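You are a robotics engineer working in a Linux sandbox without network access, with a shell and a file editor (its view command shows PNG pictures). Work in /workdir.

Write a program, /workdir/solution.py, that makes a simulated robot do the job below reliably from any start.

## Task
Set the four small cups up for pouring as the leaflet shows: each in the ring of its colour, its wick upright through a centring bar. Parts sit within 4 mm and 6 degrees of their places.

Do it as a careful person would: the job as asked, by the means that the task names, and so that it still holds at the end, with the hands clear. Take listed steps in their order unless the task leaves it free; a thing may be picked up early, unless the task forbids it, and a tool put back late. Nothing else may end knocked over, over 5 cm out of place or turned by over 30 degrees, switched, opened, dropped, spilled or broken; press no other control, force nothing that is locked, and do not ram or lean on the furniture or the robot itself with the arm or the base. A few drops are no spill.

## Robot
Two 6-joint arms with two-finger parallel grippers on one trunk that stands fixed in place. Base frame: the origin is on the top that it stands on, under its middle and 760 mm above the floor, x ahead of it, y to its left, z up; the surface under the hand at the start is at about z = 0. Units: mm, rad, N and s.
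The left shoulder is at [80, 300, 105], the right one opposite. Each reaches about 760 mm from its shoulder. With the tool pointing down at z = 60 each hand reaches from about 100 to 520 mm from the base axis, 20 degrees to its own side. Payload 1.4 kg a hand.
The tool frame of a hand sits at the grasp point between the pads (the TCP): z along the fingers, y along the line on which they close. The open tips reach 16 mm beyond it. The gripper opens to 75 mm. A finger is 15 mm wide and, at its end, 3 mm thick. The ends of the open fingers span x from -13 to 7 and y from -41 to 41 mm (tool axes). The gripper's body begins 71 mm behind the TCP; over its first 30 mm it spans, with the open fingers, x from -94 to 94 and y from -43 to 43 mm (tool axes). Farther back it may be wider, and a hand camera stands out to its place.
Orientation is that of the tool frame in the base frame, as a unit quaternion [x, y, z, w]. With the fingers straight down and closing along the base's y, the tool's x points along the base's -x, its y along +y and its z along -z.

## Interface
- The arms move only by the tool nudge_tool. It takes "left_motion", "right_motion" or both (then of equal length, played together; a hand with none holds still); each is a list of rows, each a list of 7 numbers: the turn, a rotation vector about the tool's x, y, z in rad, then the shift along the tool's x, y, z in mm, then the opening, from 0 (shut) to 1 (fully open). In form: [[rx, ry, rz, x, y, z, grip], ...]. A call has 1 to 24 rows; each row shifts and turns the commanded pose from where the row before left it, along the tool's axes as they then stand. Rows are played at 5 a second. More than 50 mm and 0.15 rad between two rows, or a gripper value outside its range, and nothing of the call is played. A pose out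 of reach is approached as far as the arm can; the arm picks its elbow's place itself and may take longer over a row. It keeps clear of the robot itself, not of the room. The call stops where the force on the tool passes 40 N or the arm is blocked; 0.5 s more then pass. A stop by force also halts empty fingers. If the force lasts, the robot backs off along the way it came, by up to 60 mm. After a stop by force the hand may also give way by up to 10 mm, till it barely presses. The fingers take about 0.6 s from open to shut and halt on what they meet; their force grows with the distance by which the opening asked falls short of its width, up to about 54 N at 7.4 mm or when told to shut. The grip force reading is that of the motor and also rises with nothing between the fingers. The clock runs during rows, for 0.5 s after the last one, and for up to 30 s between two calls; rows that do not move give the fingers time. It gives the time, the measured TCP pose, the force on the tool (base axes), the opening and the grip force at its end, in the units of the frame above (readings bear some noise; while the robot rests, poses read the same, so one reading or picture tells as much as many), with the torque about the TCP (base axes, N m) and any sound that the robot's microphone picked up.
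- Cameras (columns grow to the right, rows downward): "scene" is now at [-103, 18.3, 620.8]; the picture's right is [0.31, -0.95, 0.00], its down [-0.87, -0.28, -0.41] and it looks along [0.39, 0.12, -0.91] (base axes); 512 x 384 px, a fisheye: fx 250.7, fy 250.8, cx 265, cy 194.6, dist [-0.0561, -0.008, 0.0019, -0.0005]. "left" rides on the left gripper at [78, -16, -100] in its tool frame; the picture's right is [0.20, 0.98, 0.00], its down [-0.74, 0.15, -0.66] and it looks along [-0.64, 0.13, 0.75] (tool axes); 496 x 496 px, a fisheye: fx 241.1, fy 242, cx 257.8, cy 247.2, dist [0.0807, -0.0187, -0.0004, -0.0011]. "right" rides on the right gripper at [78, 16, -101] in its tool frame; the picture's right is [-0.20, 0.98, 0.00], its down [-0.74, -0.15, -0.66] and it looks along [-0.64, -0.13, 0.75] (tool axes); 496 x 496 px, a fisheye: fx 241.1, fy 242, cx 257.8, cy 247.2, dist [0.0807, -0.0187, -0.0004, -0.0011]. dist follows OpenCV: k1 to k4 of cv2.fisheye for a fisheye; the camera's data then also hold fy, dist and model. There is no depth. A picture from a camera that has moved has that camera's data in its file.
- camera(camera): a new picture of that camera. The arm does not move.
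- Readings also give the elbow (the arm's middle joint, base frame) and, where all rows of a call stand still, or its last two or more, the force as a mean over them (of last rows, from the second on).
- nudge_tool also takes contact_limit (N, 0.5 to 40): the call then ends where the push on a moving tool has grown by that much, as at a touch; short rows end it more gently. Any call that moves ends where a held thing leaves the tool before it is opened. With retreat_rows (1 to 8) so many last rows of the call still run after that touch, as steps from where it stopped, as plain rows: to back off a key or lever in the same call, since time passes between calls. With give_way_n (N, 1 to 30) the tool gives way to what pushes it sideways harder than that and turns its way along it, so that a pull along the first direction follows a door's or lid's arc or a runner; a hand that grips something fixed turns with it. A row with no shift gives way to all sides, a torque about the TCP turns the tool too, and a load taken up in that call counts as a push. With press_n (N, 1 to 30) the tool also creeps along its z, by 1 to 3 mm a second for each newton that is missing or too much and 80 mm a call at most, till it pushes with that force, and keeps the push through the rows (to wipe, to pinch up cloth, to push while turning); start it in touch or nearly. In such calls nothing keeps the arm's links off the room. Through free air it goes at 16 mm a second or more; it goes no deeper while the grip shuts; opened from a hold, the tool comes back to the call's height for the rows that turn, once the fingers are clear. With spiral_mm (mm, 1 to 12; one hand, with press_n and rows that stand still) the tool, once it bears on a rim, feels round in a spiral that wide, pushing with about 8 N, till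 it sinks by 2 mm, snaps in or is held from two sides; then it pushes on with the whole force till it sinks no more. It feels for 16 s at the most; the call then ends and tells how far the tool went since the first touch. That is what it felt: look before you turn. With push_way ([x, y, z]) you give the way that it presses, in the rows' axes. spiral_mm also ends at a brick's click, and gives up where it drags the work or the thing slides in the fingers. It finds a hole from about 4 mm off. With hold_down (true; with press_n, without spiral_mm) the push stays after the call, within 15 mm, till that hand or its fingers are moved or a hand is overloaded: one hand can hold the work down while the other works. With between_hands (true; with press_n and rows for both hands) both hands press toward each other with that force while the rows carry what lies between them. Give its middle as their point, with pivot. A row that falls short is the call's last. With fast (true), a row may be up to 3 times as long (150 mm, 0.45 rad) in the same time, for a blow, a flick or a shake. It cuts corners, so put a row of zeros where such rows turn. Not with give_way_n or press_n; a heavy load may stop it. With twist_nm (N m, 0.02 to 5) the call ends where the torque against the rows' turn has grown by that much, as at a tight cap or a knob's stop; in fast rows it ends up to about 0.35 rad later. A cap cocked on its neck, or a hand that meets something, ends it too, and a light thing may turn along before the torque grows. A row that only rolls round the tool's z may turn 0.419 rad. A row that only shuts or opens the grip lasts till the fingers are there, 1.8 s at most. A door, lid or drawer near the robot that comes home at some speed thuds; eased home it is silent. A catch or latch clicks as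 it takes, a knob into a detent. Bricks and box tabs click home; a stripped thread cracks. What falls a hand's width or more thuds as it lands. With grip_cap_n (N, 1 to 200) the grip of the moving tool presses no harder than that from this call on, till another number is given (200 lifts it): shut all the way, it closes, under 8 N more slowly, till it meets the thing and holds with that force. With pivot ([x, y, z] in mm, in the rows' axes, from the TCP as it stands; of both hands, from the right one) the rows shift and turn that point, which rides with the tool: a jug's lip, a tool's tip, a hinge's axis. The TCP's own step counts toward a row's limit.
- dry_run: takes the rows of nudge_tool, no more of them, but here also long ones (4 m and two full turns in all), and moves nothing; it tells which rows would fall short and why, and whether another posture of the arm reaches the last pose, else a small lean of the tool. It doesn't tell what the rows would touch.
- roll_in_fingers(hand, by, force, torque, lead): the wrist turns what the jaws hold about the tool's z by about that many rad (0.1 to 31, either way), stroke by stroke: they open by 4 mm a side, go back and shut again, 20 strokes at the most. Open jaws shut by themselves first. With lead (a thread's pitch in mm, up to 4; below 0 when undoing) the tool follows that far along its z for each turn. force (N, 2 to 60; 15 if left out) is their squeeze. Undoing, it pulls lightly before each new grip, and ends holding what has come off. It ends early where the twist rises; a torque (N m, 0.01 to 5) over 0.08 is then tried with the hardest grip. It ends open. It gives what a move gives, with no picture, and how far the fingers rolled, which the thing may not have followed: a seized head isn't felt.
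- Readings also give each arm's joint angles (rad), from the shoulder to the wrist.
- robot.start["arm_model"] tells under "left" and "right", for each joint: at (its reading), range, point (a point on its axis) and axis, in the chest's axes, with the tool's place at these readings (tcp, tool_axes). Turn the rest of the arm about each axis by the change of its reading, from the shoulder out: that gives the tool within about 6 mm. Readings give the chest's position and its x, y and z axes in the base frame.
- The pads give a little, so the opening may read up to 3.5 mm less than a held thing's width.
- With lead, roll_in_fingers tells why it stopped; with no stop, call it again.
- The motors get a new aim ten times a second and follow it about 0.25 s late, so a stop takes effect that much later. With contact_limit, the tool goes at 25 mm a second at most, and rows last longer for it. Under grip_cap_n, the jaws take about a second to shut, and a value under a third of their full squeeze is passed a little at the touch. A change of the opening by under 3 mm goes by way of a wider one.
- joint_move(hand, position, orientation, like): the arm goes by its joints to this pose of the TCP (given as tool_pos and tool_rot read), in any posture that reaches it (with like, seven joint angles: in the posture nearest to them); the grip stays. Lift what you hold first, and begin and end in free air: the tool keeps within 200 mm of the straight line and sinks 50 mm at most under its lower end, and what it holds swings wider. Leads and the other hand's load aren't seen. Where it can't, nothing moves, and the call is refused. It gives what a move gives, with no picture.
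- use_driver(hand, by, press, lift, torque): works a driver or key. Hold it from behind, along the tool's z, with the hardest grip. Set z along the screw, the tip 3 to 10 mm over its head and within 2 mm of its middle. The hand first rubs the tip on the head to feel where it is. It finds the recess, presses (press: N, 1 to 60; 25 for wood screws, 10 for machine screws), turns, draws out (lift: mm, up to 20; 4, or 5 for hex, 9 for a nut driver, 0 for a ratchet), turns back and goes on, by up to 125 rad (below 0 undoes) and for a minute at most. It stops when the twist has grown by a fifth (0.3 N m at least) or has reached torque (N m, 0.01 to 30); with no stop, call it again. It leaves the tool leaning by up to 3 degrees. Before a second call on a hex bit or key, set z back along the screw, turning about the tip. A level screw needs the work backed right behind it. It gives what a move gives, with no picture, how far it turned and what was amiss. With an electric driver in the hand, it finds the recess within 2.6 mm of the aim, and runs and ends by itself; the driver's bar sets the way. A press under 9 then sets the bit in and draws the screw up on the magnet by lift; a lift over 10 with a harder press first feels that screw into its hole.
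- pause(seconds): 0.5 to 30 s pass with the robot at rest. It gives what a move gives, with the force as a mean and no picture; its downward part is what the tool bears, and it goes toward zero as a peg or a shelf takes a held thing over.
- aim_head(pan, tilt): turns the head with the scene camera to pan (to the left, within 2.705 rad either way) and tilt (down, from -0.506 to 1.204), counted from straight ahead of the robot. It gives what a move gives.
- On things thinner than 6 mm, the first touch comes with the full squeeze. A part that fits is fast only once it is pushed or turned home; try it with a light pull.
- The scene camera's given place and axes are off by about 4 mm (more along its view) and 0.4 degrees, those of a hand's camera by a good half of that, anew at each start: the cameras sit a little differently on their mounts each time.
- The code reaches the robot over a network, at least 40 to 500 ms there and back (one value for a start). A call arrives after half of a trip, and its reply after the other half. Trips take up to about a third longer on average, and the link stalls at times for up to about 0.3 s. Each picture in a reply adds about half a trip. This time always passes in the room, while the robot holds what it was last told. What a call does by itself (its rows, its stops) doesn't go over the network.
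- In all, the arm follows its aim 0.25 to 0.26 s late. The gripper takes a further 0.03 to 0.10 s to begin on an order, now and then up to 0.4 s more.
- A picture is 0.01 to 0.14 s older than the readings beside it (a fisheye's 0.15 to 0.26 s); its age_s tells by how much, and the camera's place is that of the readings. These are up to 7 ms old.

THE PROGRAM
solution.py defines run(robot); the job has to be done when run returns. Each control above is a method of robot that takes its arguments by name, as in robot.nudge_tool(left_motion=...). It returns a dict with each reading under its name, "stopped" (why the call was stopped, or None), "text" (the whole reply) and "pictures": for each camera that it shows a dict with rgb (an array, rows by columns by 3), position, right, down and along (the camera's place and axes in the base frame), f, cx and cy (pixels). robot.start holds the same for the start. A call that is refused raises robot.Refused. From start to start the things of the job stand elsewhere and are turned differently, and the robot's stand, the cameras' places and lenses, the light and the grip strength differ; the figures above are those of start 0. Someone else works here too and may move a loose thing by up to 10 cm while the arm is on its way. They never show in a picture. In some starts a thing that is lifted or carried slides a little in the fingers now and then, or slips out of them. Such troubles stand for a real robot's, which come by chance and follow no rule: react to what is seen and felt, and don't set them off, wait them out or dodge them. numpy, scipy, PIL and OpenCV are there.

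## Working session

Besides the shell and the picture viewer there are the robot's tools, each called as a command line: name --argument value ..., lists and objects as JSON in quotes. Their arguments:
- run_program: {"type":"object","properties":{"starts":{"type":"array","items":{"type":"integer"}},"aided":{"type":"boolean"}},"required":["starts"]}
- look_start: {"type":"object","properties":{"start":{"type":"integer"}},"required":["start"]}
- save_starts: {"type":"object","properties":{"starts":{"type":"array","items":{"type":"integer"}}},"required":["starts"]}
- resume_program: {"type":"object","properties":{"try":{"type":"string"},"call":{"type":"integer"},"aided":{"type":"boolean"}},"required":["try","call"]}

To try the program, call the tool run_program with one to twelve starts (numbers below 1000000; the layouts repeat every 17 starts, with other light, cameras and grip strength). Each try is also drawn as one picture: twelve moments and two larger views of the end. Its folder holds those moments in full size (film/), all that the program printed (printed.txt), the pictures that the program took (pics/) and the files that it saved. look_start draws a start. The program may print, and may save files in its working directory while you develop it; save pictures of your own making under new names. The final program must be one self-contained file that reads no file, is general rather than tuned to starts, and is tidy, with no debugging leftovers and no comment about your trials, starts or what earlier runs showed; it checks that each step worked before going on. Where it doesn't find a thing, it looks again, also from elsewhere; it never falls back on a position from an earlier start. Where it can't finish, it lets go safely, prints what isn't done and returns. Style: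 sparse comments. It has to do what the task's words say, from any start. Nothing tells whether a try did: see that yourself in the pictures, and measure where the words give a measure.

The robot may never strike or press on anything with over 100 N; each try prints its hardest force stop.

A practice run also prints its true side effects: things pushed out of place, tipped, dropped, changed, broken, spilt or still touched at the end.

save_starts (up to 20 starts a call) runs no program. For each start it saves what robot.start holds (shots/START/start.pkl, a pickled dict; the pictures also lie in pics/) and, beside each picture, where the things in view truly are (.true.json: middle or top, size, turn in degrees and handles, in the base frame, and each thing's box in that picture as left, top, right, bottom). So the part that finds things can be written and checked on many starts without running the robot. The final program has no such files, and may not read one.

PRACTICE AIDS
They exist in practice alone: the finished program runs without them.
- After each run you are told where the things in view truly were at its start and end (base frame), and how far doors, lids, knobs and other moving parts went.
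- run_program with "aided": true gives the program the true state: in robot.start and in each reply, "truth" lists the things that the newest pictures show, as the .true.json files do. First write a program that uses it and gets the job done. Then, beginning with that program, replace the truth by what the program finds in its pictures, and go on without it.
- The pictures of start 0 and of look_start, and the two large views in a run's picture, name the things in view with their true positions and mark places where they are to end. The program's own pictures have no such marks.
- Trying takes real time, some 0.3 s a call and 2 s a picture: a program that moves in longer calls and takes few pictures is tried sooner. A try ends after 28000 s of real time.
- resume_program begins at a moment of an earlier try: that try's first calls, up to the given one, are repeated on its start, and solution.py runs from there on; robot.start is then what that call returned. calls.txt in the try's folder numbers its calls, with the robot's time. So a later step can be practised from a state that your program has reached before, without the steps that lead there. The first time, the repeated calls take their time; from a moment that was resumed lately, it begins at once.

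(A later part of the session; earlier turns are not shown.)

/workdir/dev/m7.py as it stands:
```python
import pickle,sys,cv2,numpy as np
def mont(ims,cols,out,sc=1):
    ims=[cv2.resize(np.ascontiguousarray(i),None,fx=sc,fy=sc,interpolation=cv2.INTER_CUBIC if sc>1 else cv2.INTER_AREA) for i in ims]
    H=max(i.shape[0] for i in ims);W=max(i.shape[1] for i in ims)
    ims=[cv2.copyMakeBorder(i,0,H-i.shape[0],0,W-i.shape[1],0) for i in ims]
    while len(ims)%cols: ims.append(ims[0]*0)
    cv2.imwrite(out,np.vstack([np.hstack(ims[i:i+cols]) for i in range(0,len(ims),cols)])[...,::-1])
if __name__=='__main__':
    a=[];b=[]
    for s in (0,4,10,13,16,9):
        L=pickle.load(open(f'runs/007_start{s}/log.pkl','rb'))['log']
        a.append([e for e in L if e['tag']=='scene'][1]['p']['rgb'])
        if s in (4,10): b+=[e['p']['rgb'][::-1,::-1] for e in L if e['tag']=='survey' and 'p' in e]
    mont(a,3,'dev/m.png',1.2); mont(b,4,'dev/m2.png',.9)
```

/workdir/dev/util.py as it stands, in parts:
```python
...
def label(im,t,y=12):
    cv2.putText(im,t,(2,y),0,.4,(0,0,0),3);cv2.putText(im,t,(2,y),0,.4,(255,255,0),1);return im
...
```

run_program --starts '[374,376,377,378,381,383,385,387,388,389,390,395]' --aided false

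```text
start 374: the program ran to its end; ended at 1137 s after 503 calls; force stops 0; side effects: none; picture: runs/031_start374/film.png
truly, at the start (base frame, mm): pouring jig middle [256.0, 93.0, 14.0], turned -91.0 degrees; small casting cup middle [201.0, 283.0, 40.0], turned 160.0 degrees; short waxed wick middle [220.0, -198.0, 52.0], turned -90.0 degrees; wick centring bar middle [197.0, -121.0, 15.0], turned -139.0 degrees; small casting cup middle [207.0, 380.0, 40.0], turned 94.0 degrees; short waxed wick middle [280.0, -198.0, 52.0], turned -90.0 degrees; wick centring bar middle [340.0, -70.0, 15.0], turned -179.0 degrees; small casting cup middle [322.0, 265.0, 40.0], turned -161.0 degrees; short waxed wick middle [340.0, -198.0, 52.0], turned -90.0 degrees; wick centring bar middle [421.0, 75.0, 6.0], turned 63.0 degrees; small casting cup middle [477.0, 359.0, 35.0], turned -140.0 degrees; short waxed wick middle [400.0, -198.0, 52.0], turned -90.0 degrees; wick centring bar middle [420.0, -135.0, 15.0], turned 58.0 degrees; steel wax pitcher middle [413.0, -426.0, 48.0], turned 60.0 degrees; casting cup board middle [309.0, 345.0, 5.0], turned -96.0 degrees; left hot plate heat dial middle [523.0, -395.0, 43.0], turned to 210.0 degrees (shut 210.0, open 0.0)
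truly, at the end (base frame, mm): pouring jig middle [256.0, 93.0, 14.0], turned -91.0 degrees; small casting cup middle [304.0, 139.0, 41.0], turned 120.0 degrees; short waxed wick middle [213.0, 141.0, 57.0], turned -37.0 degrees; wick centring bar middle [207.0, 45.0, 77.0], turned -92.0 degrees; small casting cup middle [302.0, 44.0, 41.0], turned -1.0 degrees; short waxed wick middle [304.0, 138.0, 57.0], turned -56.0 degrees; wick centring bar middle [304.0, 139.0, 75.0], turned 89.0 degrees; small casting cup middle [211.0, 140.0, 41.0], turned 164.0 degrees; short waxed wick middle [208.0, 47.0, 57.0], turned -47.0 degrees; wick centring bar middle [212.0, 140.0, 75.0], turned 86.0 degrees; small casting cup middle [208.0, 47.0, 41.0], turned -118.0 degrees; short waxed wick middle [302.0, 44.0, 57.0], turned -42.0 degrees; wick centring bar middle [302.0, 42.0, 76.0], turned 88.0 degrees; sponge middle [25.0, -530.0, 16.0]; candle snuffer middle [58.0, -670.0, 15.0], turned 174.0 degrees; trivet middle [250.0, -610.0, 9.0], turned -85.0 degrees
truly, parts that move: left hot plate heat dial turns from 210 (shut) to 0 (open) degrees: 210 at the start, 210 to 210 on the way, 210 at the end
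the jig is not where it was
the jig is not where it was
the pink cup is not where it was
the orange cup is not where it was
no way to take the bar
the left arm stopped: stopped in row 5 (left hand): the held thing left the tool; the commanded pose is now the measured one
all cups, wicks and bars are in place

start 376: the program ran to its end; ended at 852 s after 427 calls; force stops 0; side effects: none; picture: runs/031_start376/film.png
truly, at the start (base frame, mm): pouring jig middle [237.0, 119.0, 14.0], turned -96.0 degrees; small casting cup middle [173.0, 321.0, 40.0], turned -33.0 degrees; short waxed wick middle [220.0, -198.0, 52.0], turned -90.0 degrees; wick centring bar middle [65.0, -103.0, 6.0], turned 67.0 degrees; small casting cup middle [193.0, 444.0, 40.0], turned 110.0 degrees; short waxed wick middle [280.0, -198.0, 52.0], turned -90.0 degrees; wick centring bar middle [202.0, -79.0, 15.0], turned 18.0 degrees; small casting cup middle [329.0, 369.0, 40.0], turned -50.0 degrees; short waxed wick middle [340.0, -198.0, 52.0], turned -90.0 degrees; wick centring bar middle [506.0, -221.0, 6.0], turned -24.0 degrees; small casting cup middle [474.0, 455.0, 25.0], turned -85.0 degrees; short waxed wick middle [400.0, -198.0, 52.0], turned -90.0 degrees; wick centring bar middle [430.0, -141.0, 15.0], turned -21.0 degrees; steel wax pitcher middle [413.0, -426.0, 48.0], turned 60.0 degrees; casting cup board middle [296.0, 377.0, 5.0], turned -87.0 degrees; left hot plate heat dial middle [523.0, -395.0, 43.0], turned to 210.0 degrees (shut 210.0, open 0.0)
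truly, at the end (base frame, mm): pouring jig middle [237.0, 118.0, 14.0], turned -96.0 degrees; small casting cup middle [288.0, 161.0, 41.0], turned -76.0 degrees; short waxed wick middle [187.0, 74.0, 57.0], turned -52.0 degrees; wick centring bar middle [186.0, 76.0, 75.0], turned 84.0 degrees; small casting cup middle [279.0, 67.0, 41.0], turned 4.0 degrees; short waxed wick middle [194.0, 169.0, 57.0], turned -44.0 degrees; wick centring bar middle [195.0, 169.0, 75.0], turned 85.0 degrees; small casting cup middle [194.0, 169.0, 41.0], turned -68.0 degrees; wick centring bar middle [279.0, 68.0, 75.0], turned 85.0 degrees; small casting cup middle [186.0, 76.0, 41.0], turned -140.0 degrees; short waxed wick middle [279.0, 67.0, 57.0], turned -56.0 degrees; wick centring bar middle [287.0, 161.0, 75.0], turned 85.0 degrees; sponge middle [25.0, -530.0, 16.0]; candle snuffer middle [58.0, -670.0, 15.0], turned 174.0 degrees; trivet middle [250.0, -610.0, 9.0], turned -85.0 degrees; craft stick middle [270.0, 585.0, 1.0], turned -92.0 degrees
truly, parts that move: left hot plate heat dial turns from 210 (shut) to 0 (open) degrees: 210 at the start, 210 to 210 on the way, 210 at the end; kitchen scale tare button slides from 0 (shut) to 2 (open) mm: -0 at the start, -0 to -0 on the way, -0 at the end
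all cups, wicks and bars are in place

start 377: the program ran to its end; ended at 1042 s after 516 calls; force stops 0; side effects: none; picture: runs/031_start377/film.png
truly, at the start (base frame, mm): pouring jig middle [274.0, 117.0, 14.0], turned -92.0 degrees; small casting cup middle [382.0, 301.0, 40.0], turned 169.0 degrees; short waxed wick middle [232.0, -180.0, 52.0], turned -88.0 degrees; wick centring bar middle [182.0, -124.0, 12.0], turned -23.0 degrees; small casting cup middle [491.0, 379.0, 25.0], turned -26.0 degrees; short waxed wick middle [292.0, -178.0, 52.0], turned -88.0 degrees; wick centring bar middle [450.0, -229.0, 11.0], turned 61.0 degrees; small casting cup middle [183.0, 464.0, 40.0], turned -157.0 degrees; short waxed wick middle [352.0, -176.0, 52.0], turned -88.0 degrees; wick centring bar middle [373.0, -265.0, 6.0], turned 45.0 degrees; small casting cup middle [334.0, 411.0, 40.0], turned -110.0 degrees; short waxed wick middle [412.0, -175.0, 52.0], turned -88.0 degrees; wick centring bar middle [428.0, -108.0, 15.0], turned 67.0 degrees; steel wax pitcher middle [413.0, -426.0, 48.0], turned 60.0 degrees; casting cup board middle [305.0, 378.0, 5.0], turned -92.0 degrees; wick bar board middle [321.0, -119.0, 5.0], turned -88.0 degrees
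truly, at the end (base frame, mm): pouring jig middle [274.0, 117.0, 14.0], turned -92.0 degrees; small casting cup middle [322.0, 164.0, 41.0], turned 135.0 degrees; short waxed wick middle [228.0, 167.0, 57.0], turned -39.0 degrees; wick centring bar middle [228.0, 165.0, 75.0], turned -91.0 degrees; small casting cup middle [320.0, 71.0, 41.0], turned -63.0 degrees; short waxed wick middle [225.0, 72.0, 57.0], turned -59.0 degrees; wick centring bar middle [320.0, 70.0, 77.0], turned 89.0 degrees; small casting cup middle [228.0, 165.0, 41.0], turned 99.0 degrees; short waxed wick middle [320.0, 164.0, 57.0], turned -44.0 degrees; wick centring bar middle [226.0, 72.0, 75.0], turned 90.0 degrees; small casting cup middle [226.0, 73.0, 41.0], turned 171.0 degrees; wick centring bar middle [321.0, 163.0, 76.0], turned 88.0 degrees; sponge middle [25.0, -530.0, 16.0]; candle snuffer middle [58.0, -670.0, 15.0], turned 174.0 degrees; trivet middle [250.0, -610.0, 9.0], turned -85.0 degrees; casting cup board middle [305.0, 378.0, 5.0], turned -92.0 degrees
truly, parts that move: left hot plate heat dial turns from 210 (shut) to 0 (open) degrees: 210 at the start, 210 to 210 on the way, 210 at the end; kitchen scale tare button slides from 0 (shut) to 2 (open) mm: -0 at the start, -0 to -0 on the way, -0 at the end
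the fingers missed the wick
all cups, wicks and bars are in place

start 378: the program ran to its end; ended at 901 s after 459 calls; force stops 0; side effects: none; picture: runs/031_start378/film.png
truly, at the start (base frame, mm): pouring jig middle [241.0, -212.0, 14.0], turned -87.0 degrees; small casting cup middle [212.0, 12.0, 40.0], turned 38.0 degrees; short waxed wick middle [220.0, -498.0, 52.0], turned -90.0 degrees; wick centring bar middle [68.0, -514.0, 6.0], turned -56.0 degrees; small casting cup middle [244.0, 146.0, 40.0], turned 76.0 degrees; short waxed wick middle [280.0, -498.0, 52.0], turned -90.0 degrees; wick centring bar middle [174.0, -461.0, 13.0], turned 4.0 degrees; small casting cup middle [459.0, 78.0, 36.0], turned 29.0 degrees; short waxed wick middle [340.0, -498.0, 52.0], turned -90.0 degrees; wick centring bar middle [323.0, -554.0, 8.0], turned -7.0 degrees; small casting cup middle [407.0, 234.0, 26.0], turned -4.0 degrees; wick centring bar middle [494.0, -504.0, 6.0], turned -55.0 degrees; craft stick middle [382.0, 265.0, 1.0], turned -66.0 degrees; craft stick middle [337.0, 297.0, 1.0], turned -81.0 degrees; craft stick middle [312.0, 269.0, 1.0], turned -88.0 degrees; craft stick middle [297.0, 291.0, 1.0], turned -90.0 degrees
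truly, at the end (base frame, mm): pouring jig middle [241.0, -212.0, 14.0], turned -87.0 degrees; small casting cup middle [285.0, -162.0, 41.0], turned 6.0 degrees; short waxed wick middle [189.0, -167.0, 57.0], turned 24.0 degrees; wick centring bar middle [197.0, -261.0, 75.0], turned 93.0 degrees; small casting cup middle [292.0, -256.0, 41.0], turned 31.0 degrees; short waxed wick middle [286.0, -162.0, 57.0], turned -16.0 degrees; wick centring bar middle [190.0, -168.0, 75.0], turned 96.0 degrees; small casting cup middle [191.0, -167.0, 41.0], turned -29.0 degrees; short waxed wick middle [197.0, -262.0, 57.0], turned -69.0 degrees; wick centring bar middle [286.0, -162.0, 77.0], turned 92.0 degrees; small casting cup middle [197.0, -261.0, 41.0], turned -11.0 degrees; short waxed wick middle [291.0, -255.0, 57.0], turned -51.0 degrees; wick centring bar middle [291.0, -256.0, 75.0], turned 94.0 degrees; kitchen scale middle [50.0, 630.0, 9.0], turned -90.0 degrees; kitchen scale tare button middle [-36.0, 575.0, 19.0], slid to -0.0 (shut 0.0, open 2.0); wick bar board middle [310.0, -440.0, 5.0], turned -90.0 degrees
truly, parts that move: kitchen scale tare button slides from 0 (shut) to 2 (open) mm: -0 at the start, -0 to -0 on the way, -0 at the end; left hot plate heat dial turns from 210 (shut) to 0 (open) degrees: 210 at the start, 210 to 210 on the way, 210 at the end
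all cups, wicks and bars are in place

start 381: the program ran to its end; ended at 911 s after 453 calls; force stops 0; side effects: none; picture: runs/031_start381/film.png
truly, at the start (base frame, mm): pouring jig middle [268.0, -169.0, 14.0], turned -87.0 degrees; small casting cup middle [273.0, 65.0, 40.0], turned -82.0 degrees; short waxed wick middle [220.0, -498.0, 52.0], turned -90.0 degrees; wick centring bar middle [39.0, -496.0, 6.0], turned -46.0 degrees; small casting cup middle [187.0, 207.0, 25.0], turned 174.0 degrees; short waxed wick middle [280.0, -498.0, 52.0], turned -90.0 degrees; wick centring bar middle [177.0, -420.0, 14.0], turned -148.0 degrees; small casting cup middle [389.0, -10.0, 40.0], turned 65.0 degrees; wick centring bar middle [395.0, -415.0, 15.0], turned 143.0 degrees; small casting cup middle [366.0, 131.0, 40.0], turned 171.0 degrees; wick centring bar middle [489.0, -443.0, 6.0], turned 136.0 degrees; craft stick middle [382.0, 265.0, 1.0], turned -66.0 degrees; craft stick middle [337.0, 297.0, 1.0], turned -81.0 degrees; craft stick middle [312.0, 269.0, 1.0], turned -88.0 degrees; craft stick middle [297.0, 291.0, 1.0], turned -90.0 degrees; steel wax pitcher middle [527.0, 306.0, 48.0], turned 10.0 degrees
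truly, at the end (base frame, mm): pouring jig middle [268.0, -169.0, 14.0], turned -87.0 degrees; small casting cup middle [313.0, -120.0, 41.0], turned -110.0 degrees; short waxed wick middle [217.0, -126.0, 57.0], turned 15.0 degrees; wick centring bar middle [224.0, -219.0, 75.0], turned 93.0 degrees; small casting cup middle [318.0, -214.0, 41.0], turned 5.0 degrees; short waxed wick middle [222.0, -219.0, 57.0], turned -28.0 degrees; wick centring bar middle [218.0, -124.0, 75.0], turned -87.0 degrees; small casting cup middle [218.0, -124.0, 41.0], turned 34.0 degrees; short waxed wick middle [314.0, -119.0, 57.0], turned -15.0 degrees; wick centring bar middle [312.0, -120.0, 75.0], turned -87.0 degrees; small casting cup middle [224.0, -219.0, 41.0], turned 119.0 degrees; short waxed wick middle [315.0, -215.0, 57.0], turned -43.0 degrees; wick centring bar middle [317.0, -214.0, 75.0], turned -87.0 degrees; kitchen scale middle [50.0, 630.0, 9.0], turned -90.0 degrees; kitchen scale tare button middle [-36.0, 575.0, 19.0], slid to -0.0 (shut 0.0, open 2.0); wick bar board middle [310.0, -440.0, 5.0], turned -90.0 degrees
truly, parts that move: kitchen scale tare button slides from 0 (shut) to 2 (open) mm: -0 at the start, -0 to -0 on the way, -0 at the end
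all cups, wicks and bars are in place

start 383: the program ran to its end; ended at 1069 s after 465 calls; force stops 0; side effects: none; picture: runs/031_start383/film.png
truly, at the start (base frame, mm): pouring jig middle [260.0, -174.0, 14.0], turned -96.0 degrees; small casting cup middle [172.0, -9.0, 40.0], turned -85.0 degrees; short waxed wick middle [220.0, -498.0, 52.0], turned -90.0 degrees; wick centring bar middle [81.0, -547.0, 6.0], turned 76.0 degrees; small casting cup middle [222.0, 118.0, 40.0], turned -95.0 degrees; short waxed wick middle [280.0, -498.0, 52.0], turned -90.0 degrees; wick centring bar middle [387.0, -461.0, 15.0], turned -179.0 degrees; small casting cup middle [380.0, 42.0, 40.0], turned -32.0 degrees; wick centring bar middle [438.0, -365.0, 15.0], turned 83.0 degrees; small casting cup middle [329.0, 215.0, 25.0], turned -156.0 degrees; wick centring bar middle [490.0, -552.0, 6.0], turned 4.0 degrees; craft stick middle [382.0, 265.0, 1.0], turned -66.0 degrees; craft stick middle [337.0, 297.0, 1.0], turned -81.0 degrees; craft stick middle [312.0, 269.0, 1.0], turned -88.0 degrees; craft stick middle [297.0, 291.0, 1.0], turned -90.0 degrees; steel wax pitcher middle [527.0, 306.0, 48.0], turned 10.0 degrees
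truly, at the end (base frame, mm): pouring jig middle [260.0, -174.0, 14.0], turned -96.0 degrees; small casting cup middle [312.0, -131.0, 41.0], turned -118.0 degrees; short waxed wick middle [208.0, -216.0, 57.0], turned -19.0 degrees; wick centring bar middle [210.0, -215.0, 75.0], turned -96.0 degrees; small casting cup middle [302.0, -224.0, 41.0], turned -158.0 degrees; short waxed wick middle [216.0, -123.0, 57.0], turned -11.0 degrees; wick centring bar middle [311.0, -132.0, 75.0], turned -96.0 degrees; small casting cup middle [218.0, -123.0, 41.0], turned -44.0 degrees; wick centring bar middle [217.0, -122.0, 75.0], turned -96.0 degrees; small casting cup middle [210.0, -215.0, 41.0], turned 144.0 degrees; short waxed wick middle [301.0, -225.0, 57.0], turned -48.0 degrees; wick centring bar middle [303.0, -224.0, 75.0], turned 84.0 degrees; kitchen scale middle [50.0, 630.0, 9.0], turned -90.0 degrees; kitchen scale tare button middle [-36.0, 575.0, 19.0], slid to -0.0 (shut 0.0, open 2.0); wick bar board middle [310.0, -440.0, 5.0], turned -90.0 degrees; sponge middle [25.0, -830.0, 16.0]
truly, parts that move: kitchen scale tare button slides from 0 (shut) to 2 (open) mm: -0 at the start, -0 to -0 on the way, -0 at the end; left hot plate heat dial turns from 210 (shut) to 0 (open) degrees: 210 at the start, 210 to 210 on the way, 210 at the end
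all cups, wicks and bars are in place

start 385: the program ran to its end; ended at 997 s after 522 calls; force stops 0; side effects: none; picture: runs/031_start385/film.png
truly, at the start (base frame, mm): pouring jig middle [247.0, 119.0, 14.0], turned -80.0 degrees; small casting cup middle [267.0, 293.0, 40.0], turned -85.0 degrees; wick centring bar middle [74.0, -117.0, 6.0], turned -88.0 degrees; small casting cup middle [193.0, 421.0, 40.0], turned 127.0 degrees; short waxed wick middle [278.0, -193.0, 52.0], turned -87.0 degrees; wick centring bar middle [273.0, -95.0, 15.0], turned -92.0 degrees; small casting cup middle [489.0, 363.0, 25.0], turned -91.0 degrees; short waxed wick middle [338.0, -189.0, 52.0], turned -87.0 degrees; wick centring bar middle [333.0, -91.0, 15.0], turned -85.0 degrees; small casting cup middle [367.0, 526.0, 25.0], turned 13.0 degrees; short waxed wick middle [398.0, -186.0, 52.0], turned -87.0 degrees; wick centring bar middle [414.0, -106.0, 15.0], turned 6.0 degrees; steel wax pitcher middle [413.0, -426.0, 48.0], turned 60.0 degrees; casting cup board middle [310.0, 370.0, 5.0], turned -90.0 degrees; wick bar board middle [305.0, -133.0, 5.0], turned -87.0 degrees; craft stick middle [382.0, 565.0, 1.0], turned -66.0 degrees
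truly, at the end (base frame, mm): pouring jig middle [247.0, 119.0, 14.0], turned -80.0 degrees; small casting cup middle [286.0, 172.0, 41.0], turned -112.0 degrees; short waxed wick middle [193.0, 155.0, 57.0], turned -34.0 degrees; wick centring bar middle [208.0, 64.0, 75.0], turned -82.0 degrees; small casting cup middle [302.0, 80.0, 41.0], turned 32.0 degrees; short waxed wick middle [287.0, 173.0, 57.0], turned -43.0 degrees; wick centring bar middle [192.0, 156.0, 77.0], turned -80.0 degrees; small casting cup middle [192.0, 157.0, 41.0], turned -50.0 degrees; short waxed wick middle [209.0, 65.0, 57.0], turned -33.0 degrees; wick centring bar middle [286.0, 173.0, 75.0], turned -81.0 degrees; small casting cup middle [209.0, 64.0, 41.0], turned 159.0 degrees; short waxed wick middle [302.0, 80.0, 57.0], turned -58.0 degrees; wick centring bar middle [302.0, 82.0, 77.0], turned 100.0 degrees; sponge middle [25.0, -530.0, 16.0]; candle snuffer middle [58.0, -670.0, 15.0], turned 174.0 degrees; trivet middle [250.0, -610.0, 9.0], turned -85.0 degrees
truly, parts that move: left hot plate heat dial turns from 210 (shut) to 0 (open) degrees: 210 at the start, 210 to 210 on the way, 210 at the end; kitchen scale tare button slides from 0 (shut) to 2 (open) mm: -0 at the start, -0 to -0 on the way, -0 at the end
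all cups, wicks and bars are in place

start 387: the program ran to its end; ended at 1339 s after 636 calls; force stops 0; side effects: none; picture: runs/031_start387/film.png
truly, at the start (base frame, mm): pouring jig middle [223.0, 109.0, 14.0], turned -116.0 degrees; small casting cup middle [301.0, 330.0, 40.0], turned 167.0 degrees; short waxed wick middle [220.0, -198.0, 52.0], turned -90.0 degrees; wick centring bar middle [44.0, -153.0, 6.0], turned 1.0 degrees; small casting cup middle [185.0, 447.0, 40.0], turned 28.0 degrees; short waxed wick middle [280.0, -198.0, 52.0], turned -90.0 degrees; wick centring bar middle [344.0, -238.0, 15.0], turned 174.0 degrees; small casting cup middle [161.0, 291.0, 36.0], turned 162.0 degrees; short waxed wick middle [340.0, -198.0, 52.0], turned -90.0 degrees; wick centring bar middle [437.0, -85.0, 15.0], turned -82.0 degrees; small casting cup middle [492.0, 439.0, 25.0], turned 100.0 degrees; short waxed wick middle [400.0, -198.0, 52.0], turned -90.0 degrees; wick centring bar middle [500.0, -153.0, 6.0], turned -121.0 degrees; steel wax pitcher middle [413.0, -426.0, 48.0], turned 60.0 degrees; casting cup board middle [310.0, 370.0, 5.0], turned -90.0 degrees; left hot plate heat dial middle [523.0, -395.0, 43.0], turned to 210.0 degrees (shut 210.0, open 0.0)
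truly, at the end (base frame, mm): pouring jig middle [223.0, 109.0, 14.0], turned -116.0 degrees; small casting cup middle [287.0, 131.0, 41.0], turned 139.0 degrees; short waxed wick middle [201.0, 171.0, 57.0], turned -45.0 degrees; wick centring bar middle [162.0, 87.0, 75.0], turned 63.0 degrees; small casting cup middle [246.0, 46.0, 41.0], turned -84.0 degrees; short waxed wick middle [162.0, 88.0, 57.0], turned -37.0 degrees; wick centring bar middle [245.0, 46.0, 75.0], turned -116.0 degrees; small casting cup middle [202.0, 171.0, 41.0], turned -159.0 degrees; short waxed wick middle [286.0, 129.0, 57.0], turned -53.0 degrees; wick centring bar middle [202.0, 172.0, 75.0], turned -115.0 degrees; small casting cup middle [161.0, 87.0, 41.0], turned 49.0 degrees; short waxed wick middle [246.0, 46.0, 57.0], turned -41.0 degrees; wick centring bar middle [284.0, 130.0, 77.0], turned -116.0 degrees; sponge middle [25.0, -530.0, 16.0]; candle snuffer middle [58.0, -670.0, 15.0], turned 174.0 degrees; trivet middle [250.0, -610.0, 9.0], turned -85.0 degrees
truly, parts that move: left hot plate heat dial turns from 210 (shut) to 0 (open) degrees: 210 at the start, 210 to 210 on the way, 210 at the end; kitchen scale tare button slides from 0 (shut) to 2 (open) mm: -0 at the start, -0 to -0 on the way, -0 at the end
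no way to take the green cup
the green cup is not where it was
the right arm fell short
all cups, wicks and bars are in place

start 388: the program ran to its end; ended at 1156 s after 532 calls; force stops 0; side effects: none; picture: runs/031_start388/film.png
truly, at the start (base frame, mm): pouring jig middle [230.0, 107.0, 14.0], turned -106.0 degrees; small casting cup middle [237.0, 299.0, 40.0], turned 35.0 degrees; short waxed wick middle [221.0, -187.0, 52.0], turned -94.0 degrees; wick centring bar middle [43.0, -122.0, 6.0], turned 82.0 degrees; small casting cup middle [230.0, 429.0, 40.0], turned 78.0 degrees; short waxed wick middle [281.0, -191.0, 52.0], turned -94.0 degrees; wick centring bar middle [263.0, -83.0, 15.0], turned 142.0 degrees; small casting cup middle [493.0, 431.0, 25.0], turned -87.0 degrees; short waxed wick middle [341.0, -195.0, 52.0], turned -94.0 degrees; wick centring bar middle [437.0, -97.0, 15.0], turned 148.0 degrees; small casting cup middle [328.0, 519.0, 25.0], turned -6.0 degrees; short waxed wick middle [401.0, -198.0, 52.0], turned -94.0 degrees; wick centring bar middle [490.0, -224.0, 6.0], turned -4.0 degrees; steel wax pitcher middle [413.0, -426.0, 48.0], turned 60.0 degrees; casting cup board middle [307.0, 364.0, 5.0], turned -89.0 degrees; left hot plate heat dial middle [523.0, -395.0, 43.0], turned to 210.0 degrees (shut 210.0, open 0.0)
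truly, at the end (base frame, mm): pouring jig middle [230.0, 107.0, 14.0], turned -106.0 degrees; small casting cup middle [288.0, 139.0, 41.0], turned 3.0 degrees; short waxed wick middle [198.0, 164.0, 57.0], turned -53.0 degrees; wick centring bar middle [173.0, 72.0, 77.0], turned 74.0 degrees; small casting cup middle [262.0, 48.0, 41.0], turned 7.0 degrees; short waxed wick middle [288.0, 139.0, 57.0], turned -72.0 degrees; wick centring bar middle [199.0, 164.0, 75.0], turned 74.0 degrees; small casting cup middle [198.0, 165.0, 41.0], turned -106.0 degrees; short waxed wick middle [172.0, 73.0, 57.0], turned 1.0 degrees; wick centring bar middle [288.0, 138.0, 75.0], turned -104.0 degrees; small casting cup middle [172.0, 74.0, 41.0], turned -110.0 degrees; short waxed wick middle [263.0, 49.0, 57.0], turned -63.0 degrees; wick centring bar middle [263.0, 48.0, 75.0], turned 74.0 degrees; sponge middle [25.0, -530.0, 16.0]; candle snuffer middle [58.0, -670.0, 15.0], turned 174.0 degrees; trivet middle [250.0, -610.0, 9.0], turned -85.0 degrees
truly, parts that move: left hot plate heat dial turns from 210 (shut) to 0 (open) degrees: 210 at the start, 210 to 210 on the way, 210 at the end; kitchen scale tare button slides from 0 (shut) to 2 (open) mm: -0 at the start, -0 to -0 on the way, -0 at the end
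the bar has met something on its way down
all cups, wicks and bars are in place

start 389: the program ran to its end; ended at 1596 s after 735 calls; force stops 0; side effects: none; picture: runs/031_start389/film.png
truly, at the start (base frame, mm): pouring jig middle [251.0, -151.0, 14.0], turned -89.0 degrees; small casting cup middle [143.0, 96.0, 25.0], turned -82.0 degrees; short waxed wick middle [218.0, -507.0, 52.0], turned -89.0 degrees; wick centring bar middle [96.0, -463.0, 6.0], turned -167.0 degrees; small casting cup middle [143.0, 1.0, 25.0], turned 85.0 degrees; short waxed wick middle [278.0, -505.0, 52.0], turned -89.0 degrees; wick centring bar middle [439.0, -450.0, 14.0], turned 0.0 degrees; small casting cup middle [406.0, 18.0, 40.0], turned -57.0 degrees; short waxed wick middle [338.0, -504.0, 52.0], turned -89.0 degrees; wick centring bar middle [356.0, -393.0, 15.0], turned 48.0 degrees; small casting cup middle [414.0, 147.0, 40.0], turned 174.0 degrees; short waxed wick middle [398.0, -503.0, 52.0], turned -89.0 degrees; wick centring bar middle [391.0, -258.0, 6.0], turned -86.0 degrees; craft stick middle [382.0, 265.0, 1.0], turned -66.0 degrees; craft stick middle [337.0, 297.0, 1.0], turned -81.0 degrees; craft stick middle [312.0, 269.0, 1.0], turned -88.0 degrees
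truly, at the end (base frame, mm): pouring jig middle [251.0, -151.0, 14.0], turned -89.0 degrees; small casting cup middle [298.0, -103.0, 41.0], turned 106.0 degrees; short waxed wick middle [203.0, -105.0, 57.0], turned 21.0 degrees; wick centring bar middle [206.0, -198.0, 75.0], turned 91.0 degrees; small casting cup middle [298.0, -198.0, 41.0], turned 36.0 degrees; short waxed wick middle [205.0, -197.0, 57.0], turned -14.0 degrees; wick centring bar middle [300.0, -195.0, 77.0], turned 92.0 degrees; small casting cup middle [204.0, -104.0, 41.0], turned -93.0 degrees; short waxed wick middle [299.0, -103.0, 57.0], turned -4.0 degrees; wick centring bar middle [298.0, -105.0, 76.0], turned 91.0 degrees; small casting cup middle [206.0, -198.0, 41.0], turned 123.0 degrees; short waxed wick middle [301.0, -196.0, 57.0], turned -28.0 degrees; wick centring bar middle [202.0, -106.0, 77.0], turned -89.0 degrees; kitchen scale middle [50.0, 630.0, 9.0], turned -90.0 degrees; kitchen scale tare button middle [-36.0, 575.0, 19.0], slid to -0.0 (shut 0.0, open 2.0); wick bar board middle [307.0, -447.0, 5.0], turned -89.0 degrees
truly, parts that move: kitchen scale tare button slides from 0 (shut) to 2 (open) mm: -0 at the start, -0 to -0 on the way, -0 at the end; left hot plate heat dial turns from 210 (shut) to 0 (open) degrees: 210 at the start, 210 to 210 on the way, 210 at the end
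the blue cup is not where it was
the orange cup is not where it was
the orange cup is not where it was
the blue cup is not where it was
the blue cup is not where it was
the blue cup is not where it was
the blue cup is not where it was
the blue cup is not where it was
the blue cup is not where it was
all cups, wicks and bars are in place

start 390: the program ran to its end; ended at 1620 s after 576 calls; force stops 0; side effects: none; picture: runs/031_start390/film.png
truly, at the start (base frame, mm): pouring jig middle [226.0, -18.0, 14.0], turned -79.0 degrees; small casting cup middle [140.0, 161.0, 25.0], turned -93.0 degrees; short waxed wick middle [220.0, -348.0, 52.0], turned -90.0 degrees; wick centring bar middle [170.0, -249.0, 11.0], turned -114.0 degrees; small casting cup middle [139.0, 296.0, 25.0], turned -94.0 degrees; short waxed wick middle [280.0, -348.0, 52.0], turned -90.0 degrees; wick centring bar middle [408.0, -399.0, 11.0], turned -166.0 degrees; small casting cup middle [436.0, 177.0, 40.0], turned -95.0 degrees; short waxed wick middle [340.0, -348.0, 52.0], turned -90.0 degrees; wick centring bar middle [399.0, -243.0, 15.0], turned 52.0 degrees; small casting cup middle [333.0, 294.0, 40.0], turned -24.0 degrees; short waxed wick middle [400.0, -348.0, 52.0], turned -90.0 degrees; wick centring bar middle [460.0, -230.0, 6.0], turned -92.0 degrees; wick bar board middle [310.0, -290.0, 5.0], turned -90.0 degrees; casting cup board middle [323.0, 213.0, 5.0], turned -91.0 degrees; craft stick middle [382.0, 415.0, 1.0], turned -66.0 degrees
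truly, at the end (base frame, mm): pouring jig middle [226.0, -18.0, 14.0], turned -79.0 degrees; small casting cup middle [263.0, 37.0, 41.0], turned 51.0 degrees; wick centring bar middle [282.0, -56.0, 75.0], turned -80.0 degrees; small casting cup middle [281.0, -56.0, 41.0], turned -102.0 degrees; wick centring bar middle [188.0, -74.0, 75.0], turned -79.0 degrees; small casting cup middle [171.0, 19.0, 41.0], turned -145.0 degrees; wick centring bar middle [170.0, 19.0, 75.0], turned 101.0 degrees; small casting cup middle [188.0, -73.0, 41.0], turned -93.0 degrees; wick centring bar middle [261.0, 36.0, 75.0], turned 101.0 degrees; sponge middle [25.0, -680.0, 16.0]; kitchen scale tare button middle [-36.0, 725.0, 19.0], slid to -0.0 (shut 0.0, open 2.0); craft stick middle [270.0, 435.0, 1.0], turned -92.0 degrees; craft stick middle [282.0, 424.0, 1.0], turned -91.0 degrees; kitchen scale middle [50.0, 780.0, 9.0], turned -90.0 degrees; craft stick middle [297.0, 441.0, 1.0], turned -90.0 degrees; craft stick middle [312.0, 419.0, 1.0], turned -88.0 degrees
truly, parts that move: kitchen scale tare button slides from 0 (shut) to 2 (open) mm: -0 at the start, -0 to -0 on the way, -0 at the end; left hot plate heat dial turns from 210 (shut) to 0 (open) degrees: 210 at the start, 210 to 210 on the way, 210 at the end
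the hand finds no way in
the hand finds no way in
the orange cup has met something on its way down
no free way for the left arm
the hand finds no way in
no way to take the blue cup
no way to take the bar
the hand finds no way in
no way to take the bar
the hand finds no way in
no way to take the bar
no way to take the bar
no way to take the bar
all cups, wicks and bars are in place

start 395: the program ran to its end; ended at 994 s after 495 calls; force stops 0; side effects: none; picture: runs/031_start395/film.png
truly, at the start (base frame, mm): pouring jig middle [241.0, -212.0, 14.0], turned -87.0 degrees; small casting cup middle [212.0, 12.0, 40.0], turned 38.0 degrees; short waxed wick middle [220.0, -498.0, 52.0], turned -90.0 degrees; wick centring bar middle [68.0, -514.0, 6.0], turned -56.0 degrees; small casting cup middle [244.0, 146.0, 40.0], turned 76.0 degrees; short waxed wick middle [280.0, -498.0, 52.0], turned -90.0 degrees; wick centring bar middle [174.0, -461.0, 13.0], turned 4.0 degrees; small casting cup middle [459.0, 78.0, 36.0], turned 29.0 degrees; short waxed wick middle [340.0, -498.0, 52.0], turned -90.0 degrees; wick centring bar middle [323.0, -554.0, 8.0], turned -7.0 degrees; small casting cup middle [407.0, 234.0, 26.0], turned -4.0 degrees; wick centring bar middle [494.0, -504.0, 6.0], turned -55.0 degrees; craft stick middle [382.0, 265.0, 1.0], turned -66.0 degrees; craft stick middle [337.0, 297.0, 1.0], turned -81.0 degrees; craft stick middle [312.0, 269.0, 1.0], turned -88.0 degrees; craft stick middle [297.0, 291.0, 1.0], turned -90.0 degrees
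truly, at the end (base frame, mm): pouring jig middle [241.0, -212.0, 14.0], turned -87.0 degrees; small casting cup middle [286.0, -163.0, 41.0], turned 6.0 degrees; short waxed wick middle [191.0, -169.0, 57.0], turned 14.0 degrees; wick centring bar middle [199.0, -261.0, 75.0], turned 90.0 degrees; small casting cup middle [291.0, -257.0, 41.0], turned 34.0 degrees; short waxed wick middle [285.0, -164.0, 57.0], turned -7.0 degrees; wick centring bar middle [191.0, -167.0, 75.0], turned 94.0 degrees; small casting cup middle [192.0, -168.0, 41.0], turned -42.0 degrees; short waxed wick middle [197.0, -261.0, 57.0], turned -66.0 degrees; wick centring bar middle [287.0, -162.0, 75.0], turned 93.0 degrees; small casting cup middle [197.0, -261.0, 41.0], turned -29.0 degrees; short waxed wick middle [291.0, -256.0, 57.0], turned -58.0 degrees; wick centring bar middle [292.0, -257.0, 75.0], turned 93.0 degrees; kitchen scale middle [50.0, 630.0, 9.0], turned -90.0 degrees; kitchen scale tare button middle [-36.0, 575.0, 19.0], slid to -0.0 (shut 0.0, open 2.0); sponge middle [25.0, -830.0, 16.0]
truly, parts that move: kitchen scale tare button slides from 0 (shut) to 2 (open) mm: -0 at the start, -0 to -0 on the way, -0 at the end; left hot plate heat dial turns from 210 (shut) to 0 (open) degrees: 210 at the start, 210 to 210 on the way, 210 at the end
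all cups, wicks and bars are in place
```

```bash
cd /workdir; cmp solution.py runs/031_start395/solution.py && echo "solution.py is the file that ran"; grep -n "class Bar" -A32 src/c_things.py; grep -n "class Jig" -A14 src/c_things.py; grep -n "^BAR\|^RINGS\|^CUP_\|^WICK\|^POCKET\|^JIG" src/*.py; grep -n -B6 -A6 "left the tool" runs/031_start374/calls.txt | cut -c1-200
```

```text
solution.py is the file that ran
214:class Bar(Thing):
215-    name, seed, middle = "bar", "wood spots", np.array([0, 0, 6.0])
216-    rests = turn(X, [0, 0, 0, 0, 90, 180])
217-    spots = grid(np.linspace(-34, 34, 18), [-3, 3], [7])
218-    profile = np.array([[-BAR_L, 0, BAR_H], [BAR_L, 0, BAR_H], [BAR_L, 0, BOSS_H], [BOSS_L, 0, BOSS_H],
219-                        [BOSS_L, 0, 0], [-BOSS_L, 0, 0], [-BOSS_L, 0, BOSS_H], [-BAR_L, 0, BOSS_H]])
220-    hull = np.vstack([grid(np.linspace(-BAR_L, BAR_L, 9), [-BAR_W, BAR_W], [BOSS_H, BAR_H]),
221-                      grid(np.linspace(-BOSS_L, BOSS_L, 7), [-BAR_W, BAR_W], [0])])
222-    turns, lookalikes = turn(Z, [0, 180]), about(middle, turn(X, [90, 180, 270]))
223-    grasps, prices = joined(*[grasps_at([along + 8.5 * np.tan(np.radians(pitch)), 0, 2], [pitch],
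224-                                        [7, 0, 16] if pitch >= 0 else [5.5, 0, 18], price)
225-                              for pitch in np.arange(-10, 46, 5)
226-                              for along, price in ((1.5, 0), (-9, 1.2), (15, 1.8), (-23, 2.3), (25, 2.3))])
227-    edgewise = joined(*[grasps_at([aside - 3, 0, 1], np.arange(0, 41, 8), [7, 0, 16], 0.5 + abs(aside) / 12)
228-                        for aside in (0, -12, 18)])
229-    grasps, prices = joined((grasps, prices), *[(shift(6 * Z) @ R @ G, price) for R, (G, price) in zip(
230-        turn(X, -90) @ turns, [edgewise] * 2)])
231-    opening, parting, force = 32, 23, 15
232-    skews = [(np.eye(4), 0)] + [pair for k in (-1, 1) for pair in (
233-        (turn(Z, 15 * k), 1.5), (shift(5 * k * Y), 1.5), (about(12 * Z, turn(X, 12 * k)), 4))]
234-    shifts = grid([-2, 0, 2], [0], [-3, 0])
235-    place, hover = (CUP_H - POCKET - BOSS_H) * Z, WICK_H + CUP_FLOOR + BOSS_H - CUP_H + 9
236-    stays = [(R @ turn(X, tip), R) for R in turn(Z, np.arange(0, 360, 30)) for tip in (0, 33)]
237-    least_score, least_support, least_merit = 0.5, 0.42, 0.9
238-
239-    def doubt(self, view, T):
240-        gaudy = np.median(view.probe("orange", apply(T, self.spots))[0])
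241-        tilt, far = angle(T[:3, 2], Z), np.linalg.norm(T[:3, 3] - view.eye)
242-        return 0.8 * gaudy + 0.3 * (ramp(tilt, 70, 180) + ramp(far, 330, 500))
243-
244-    def score(self, view, T):
245-        eye = unit(((view.eye - apply(T, self.middle))[:, None] @ T[:, :3, :3]))
246-        across = unit(np.cross(eye, X))
56:class Jig(Thing):
57-    name, seed, middle, spread = "jig", "green", np.zeros(3), np.array([6, 6, 0, 0, 0, 5])
58-    rings = {colour: RING_STEP * np.array([*corner, 0]) for colour, corner in RINGS.items()}
59-    hull = box((-JIG_HALF, -JIG_HALF, -JIG_TOP), (JIG_HALF, JIG_HALF, 0), 64)
60-    spots = rings["green"] + circle(24) * (RING_R - 4)
61-
62-    def score(self, view, T):
63-        found = [view.probe(colour, apply(T, at + circle(12) * (RING_R - 4))) for colour, at in self.rings.items()]
64-        loops = (np.vstack([at + circle(10) * r for at in self.rings.values()]) for r in (POCKET_R - 3, POCKET_R + 5))
65-        (inner, seen), (outer, also) = (view.probe("shade", apply(T, P)) for P in loops)
66-        pockets = (np.tanh(inner - outer) * seen * also).mean(-1)
67-        return 0.6 * np.mean([(value * seen).mean(-1) for value, seen in found], 0) + 0.5 * pockets
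68-
69-    def edges(self, eye):
70-        out, sides = circle(40), np.repeat([X, -X, Y, -Y], 12, 0)
src/a_geom.py:19:RINGS = {"orange": (-1, 1), "blue": (1, 1), "green": (-1, -1), "pink": (1, -1)}
src/a_geom.py:23:CUP_H, CUP_FOOT, CUP_MOUTH, CUP_BEAD, CUP_FLOOR = 62.0, 21.0, 29.4, 1.2, 4.0
src/a_geom.py:24:WICK_H, WICK_R, TAB_R = 85.5, 1.4, 10.0
src/a_geom.py:25:BAR_L, BAR_W, BAR_H, BOSS_L, BOSS_H, HOLE_R, FUNNEL_R = 37.8, 7.8, 10.7, 23.9, 3.1, 2.5, 5.5
```

```bash
cd /workdir/dev; rm -f m.png; python - <<'E'
from util import *
ims=[]
for s in (376,377,383,390):
    d=f'/workdir/runs/031_start{s}'
    F={int(f.split('/')[-1].split('_')[0]):f for f in glob.glob(d+'/pics/*.png')}
    for n in sorted(F)[-3:]:
        im=cv2.imread(F[n])[...,::-1]
        im=np.ascontiguousarray(im[::-1,::-1][196:]) if im.shape[0]==496 else cv2.resize(im,(496,300))
        ims.append(label(cv2.resize(im,None,fx=1.3,fy=1.3,interpolation=cv2.INTER_CUBIC),f'{s} {n}',20))
cv2.imwrite('m.png',np.vstack([np.hstack(ims[i:i+3]) for i in range(0,12,3)])[...,::-1])
E
```

```text
(no output)
```

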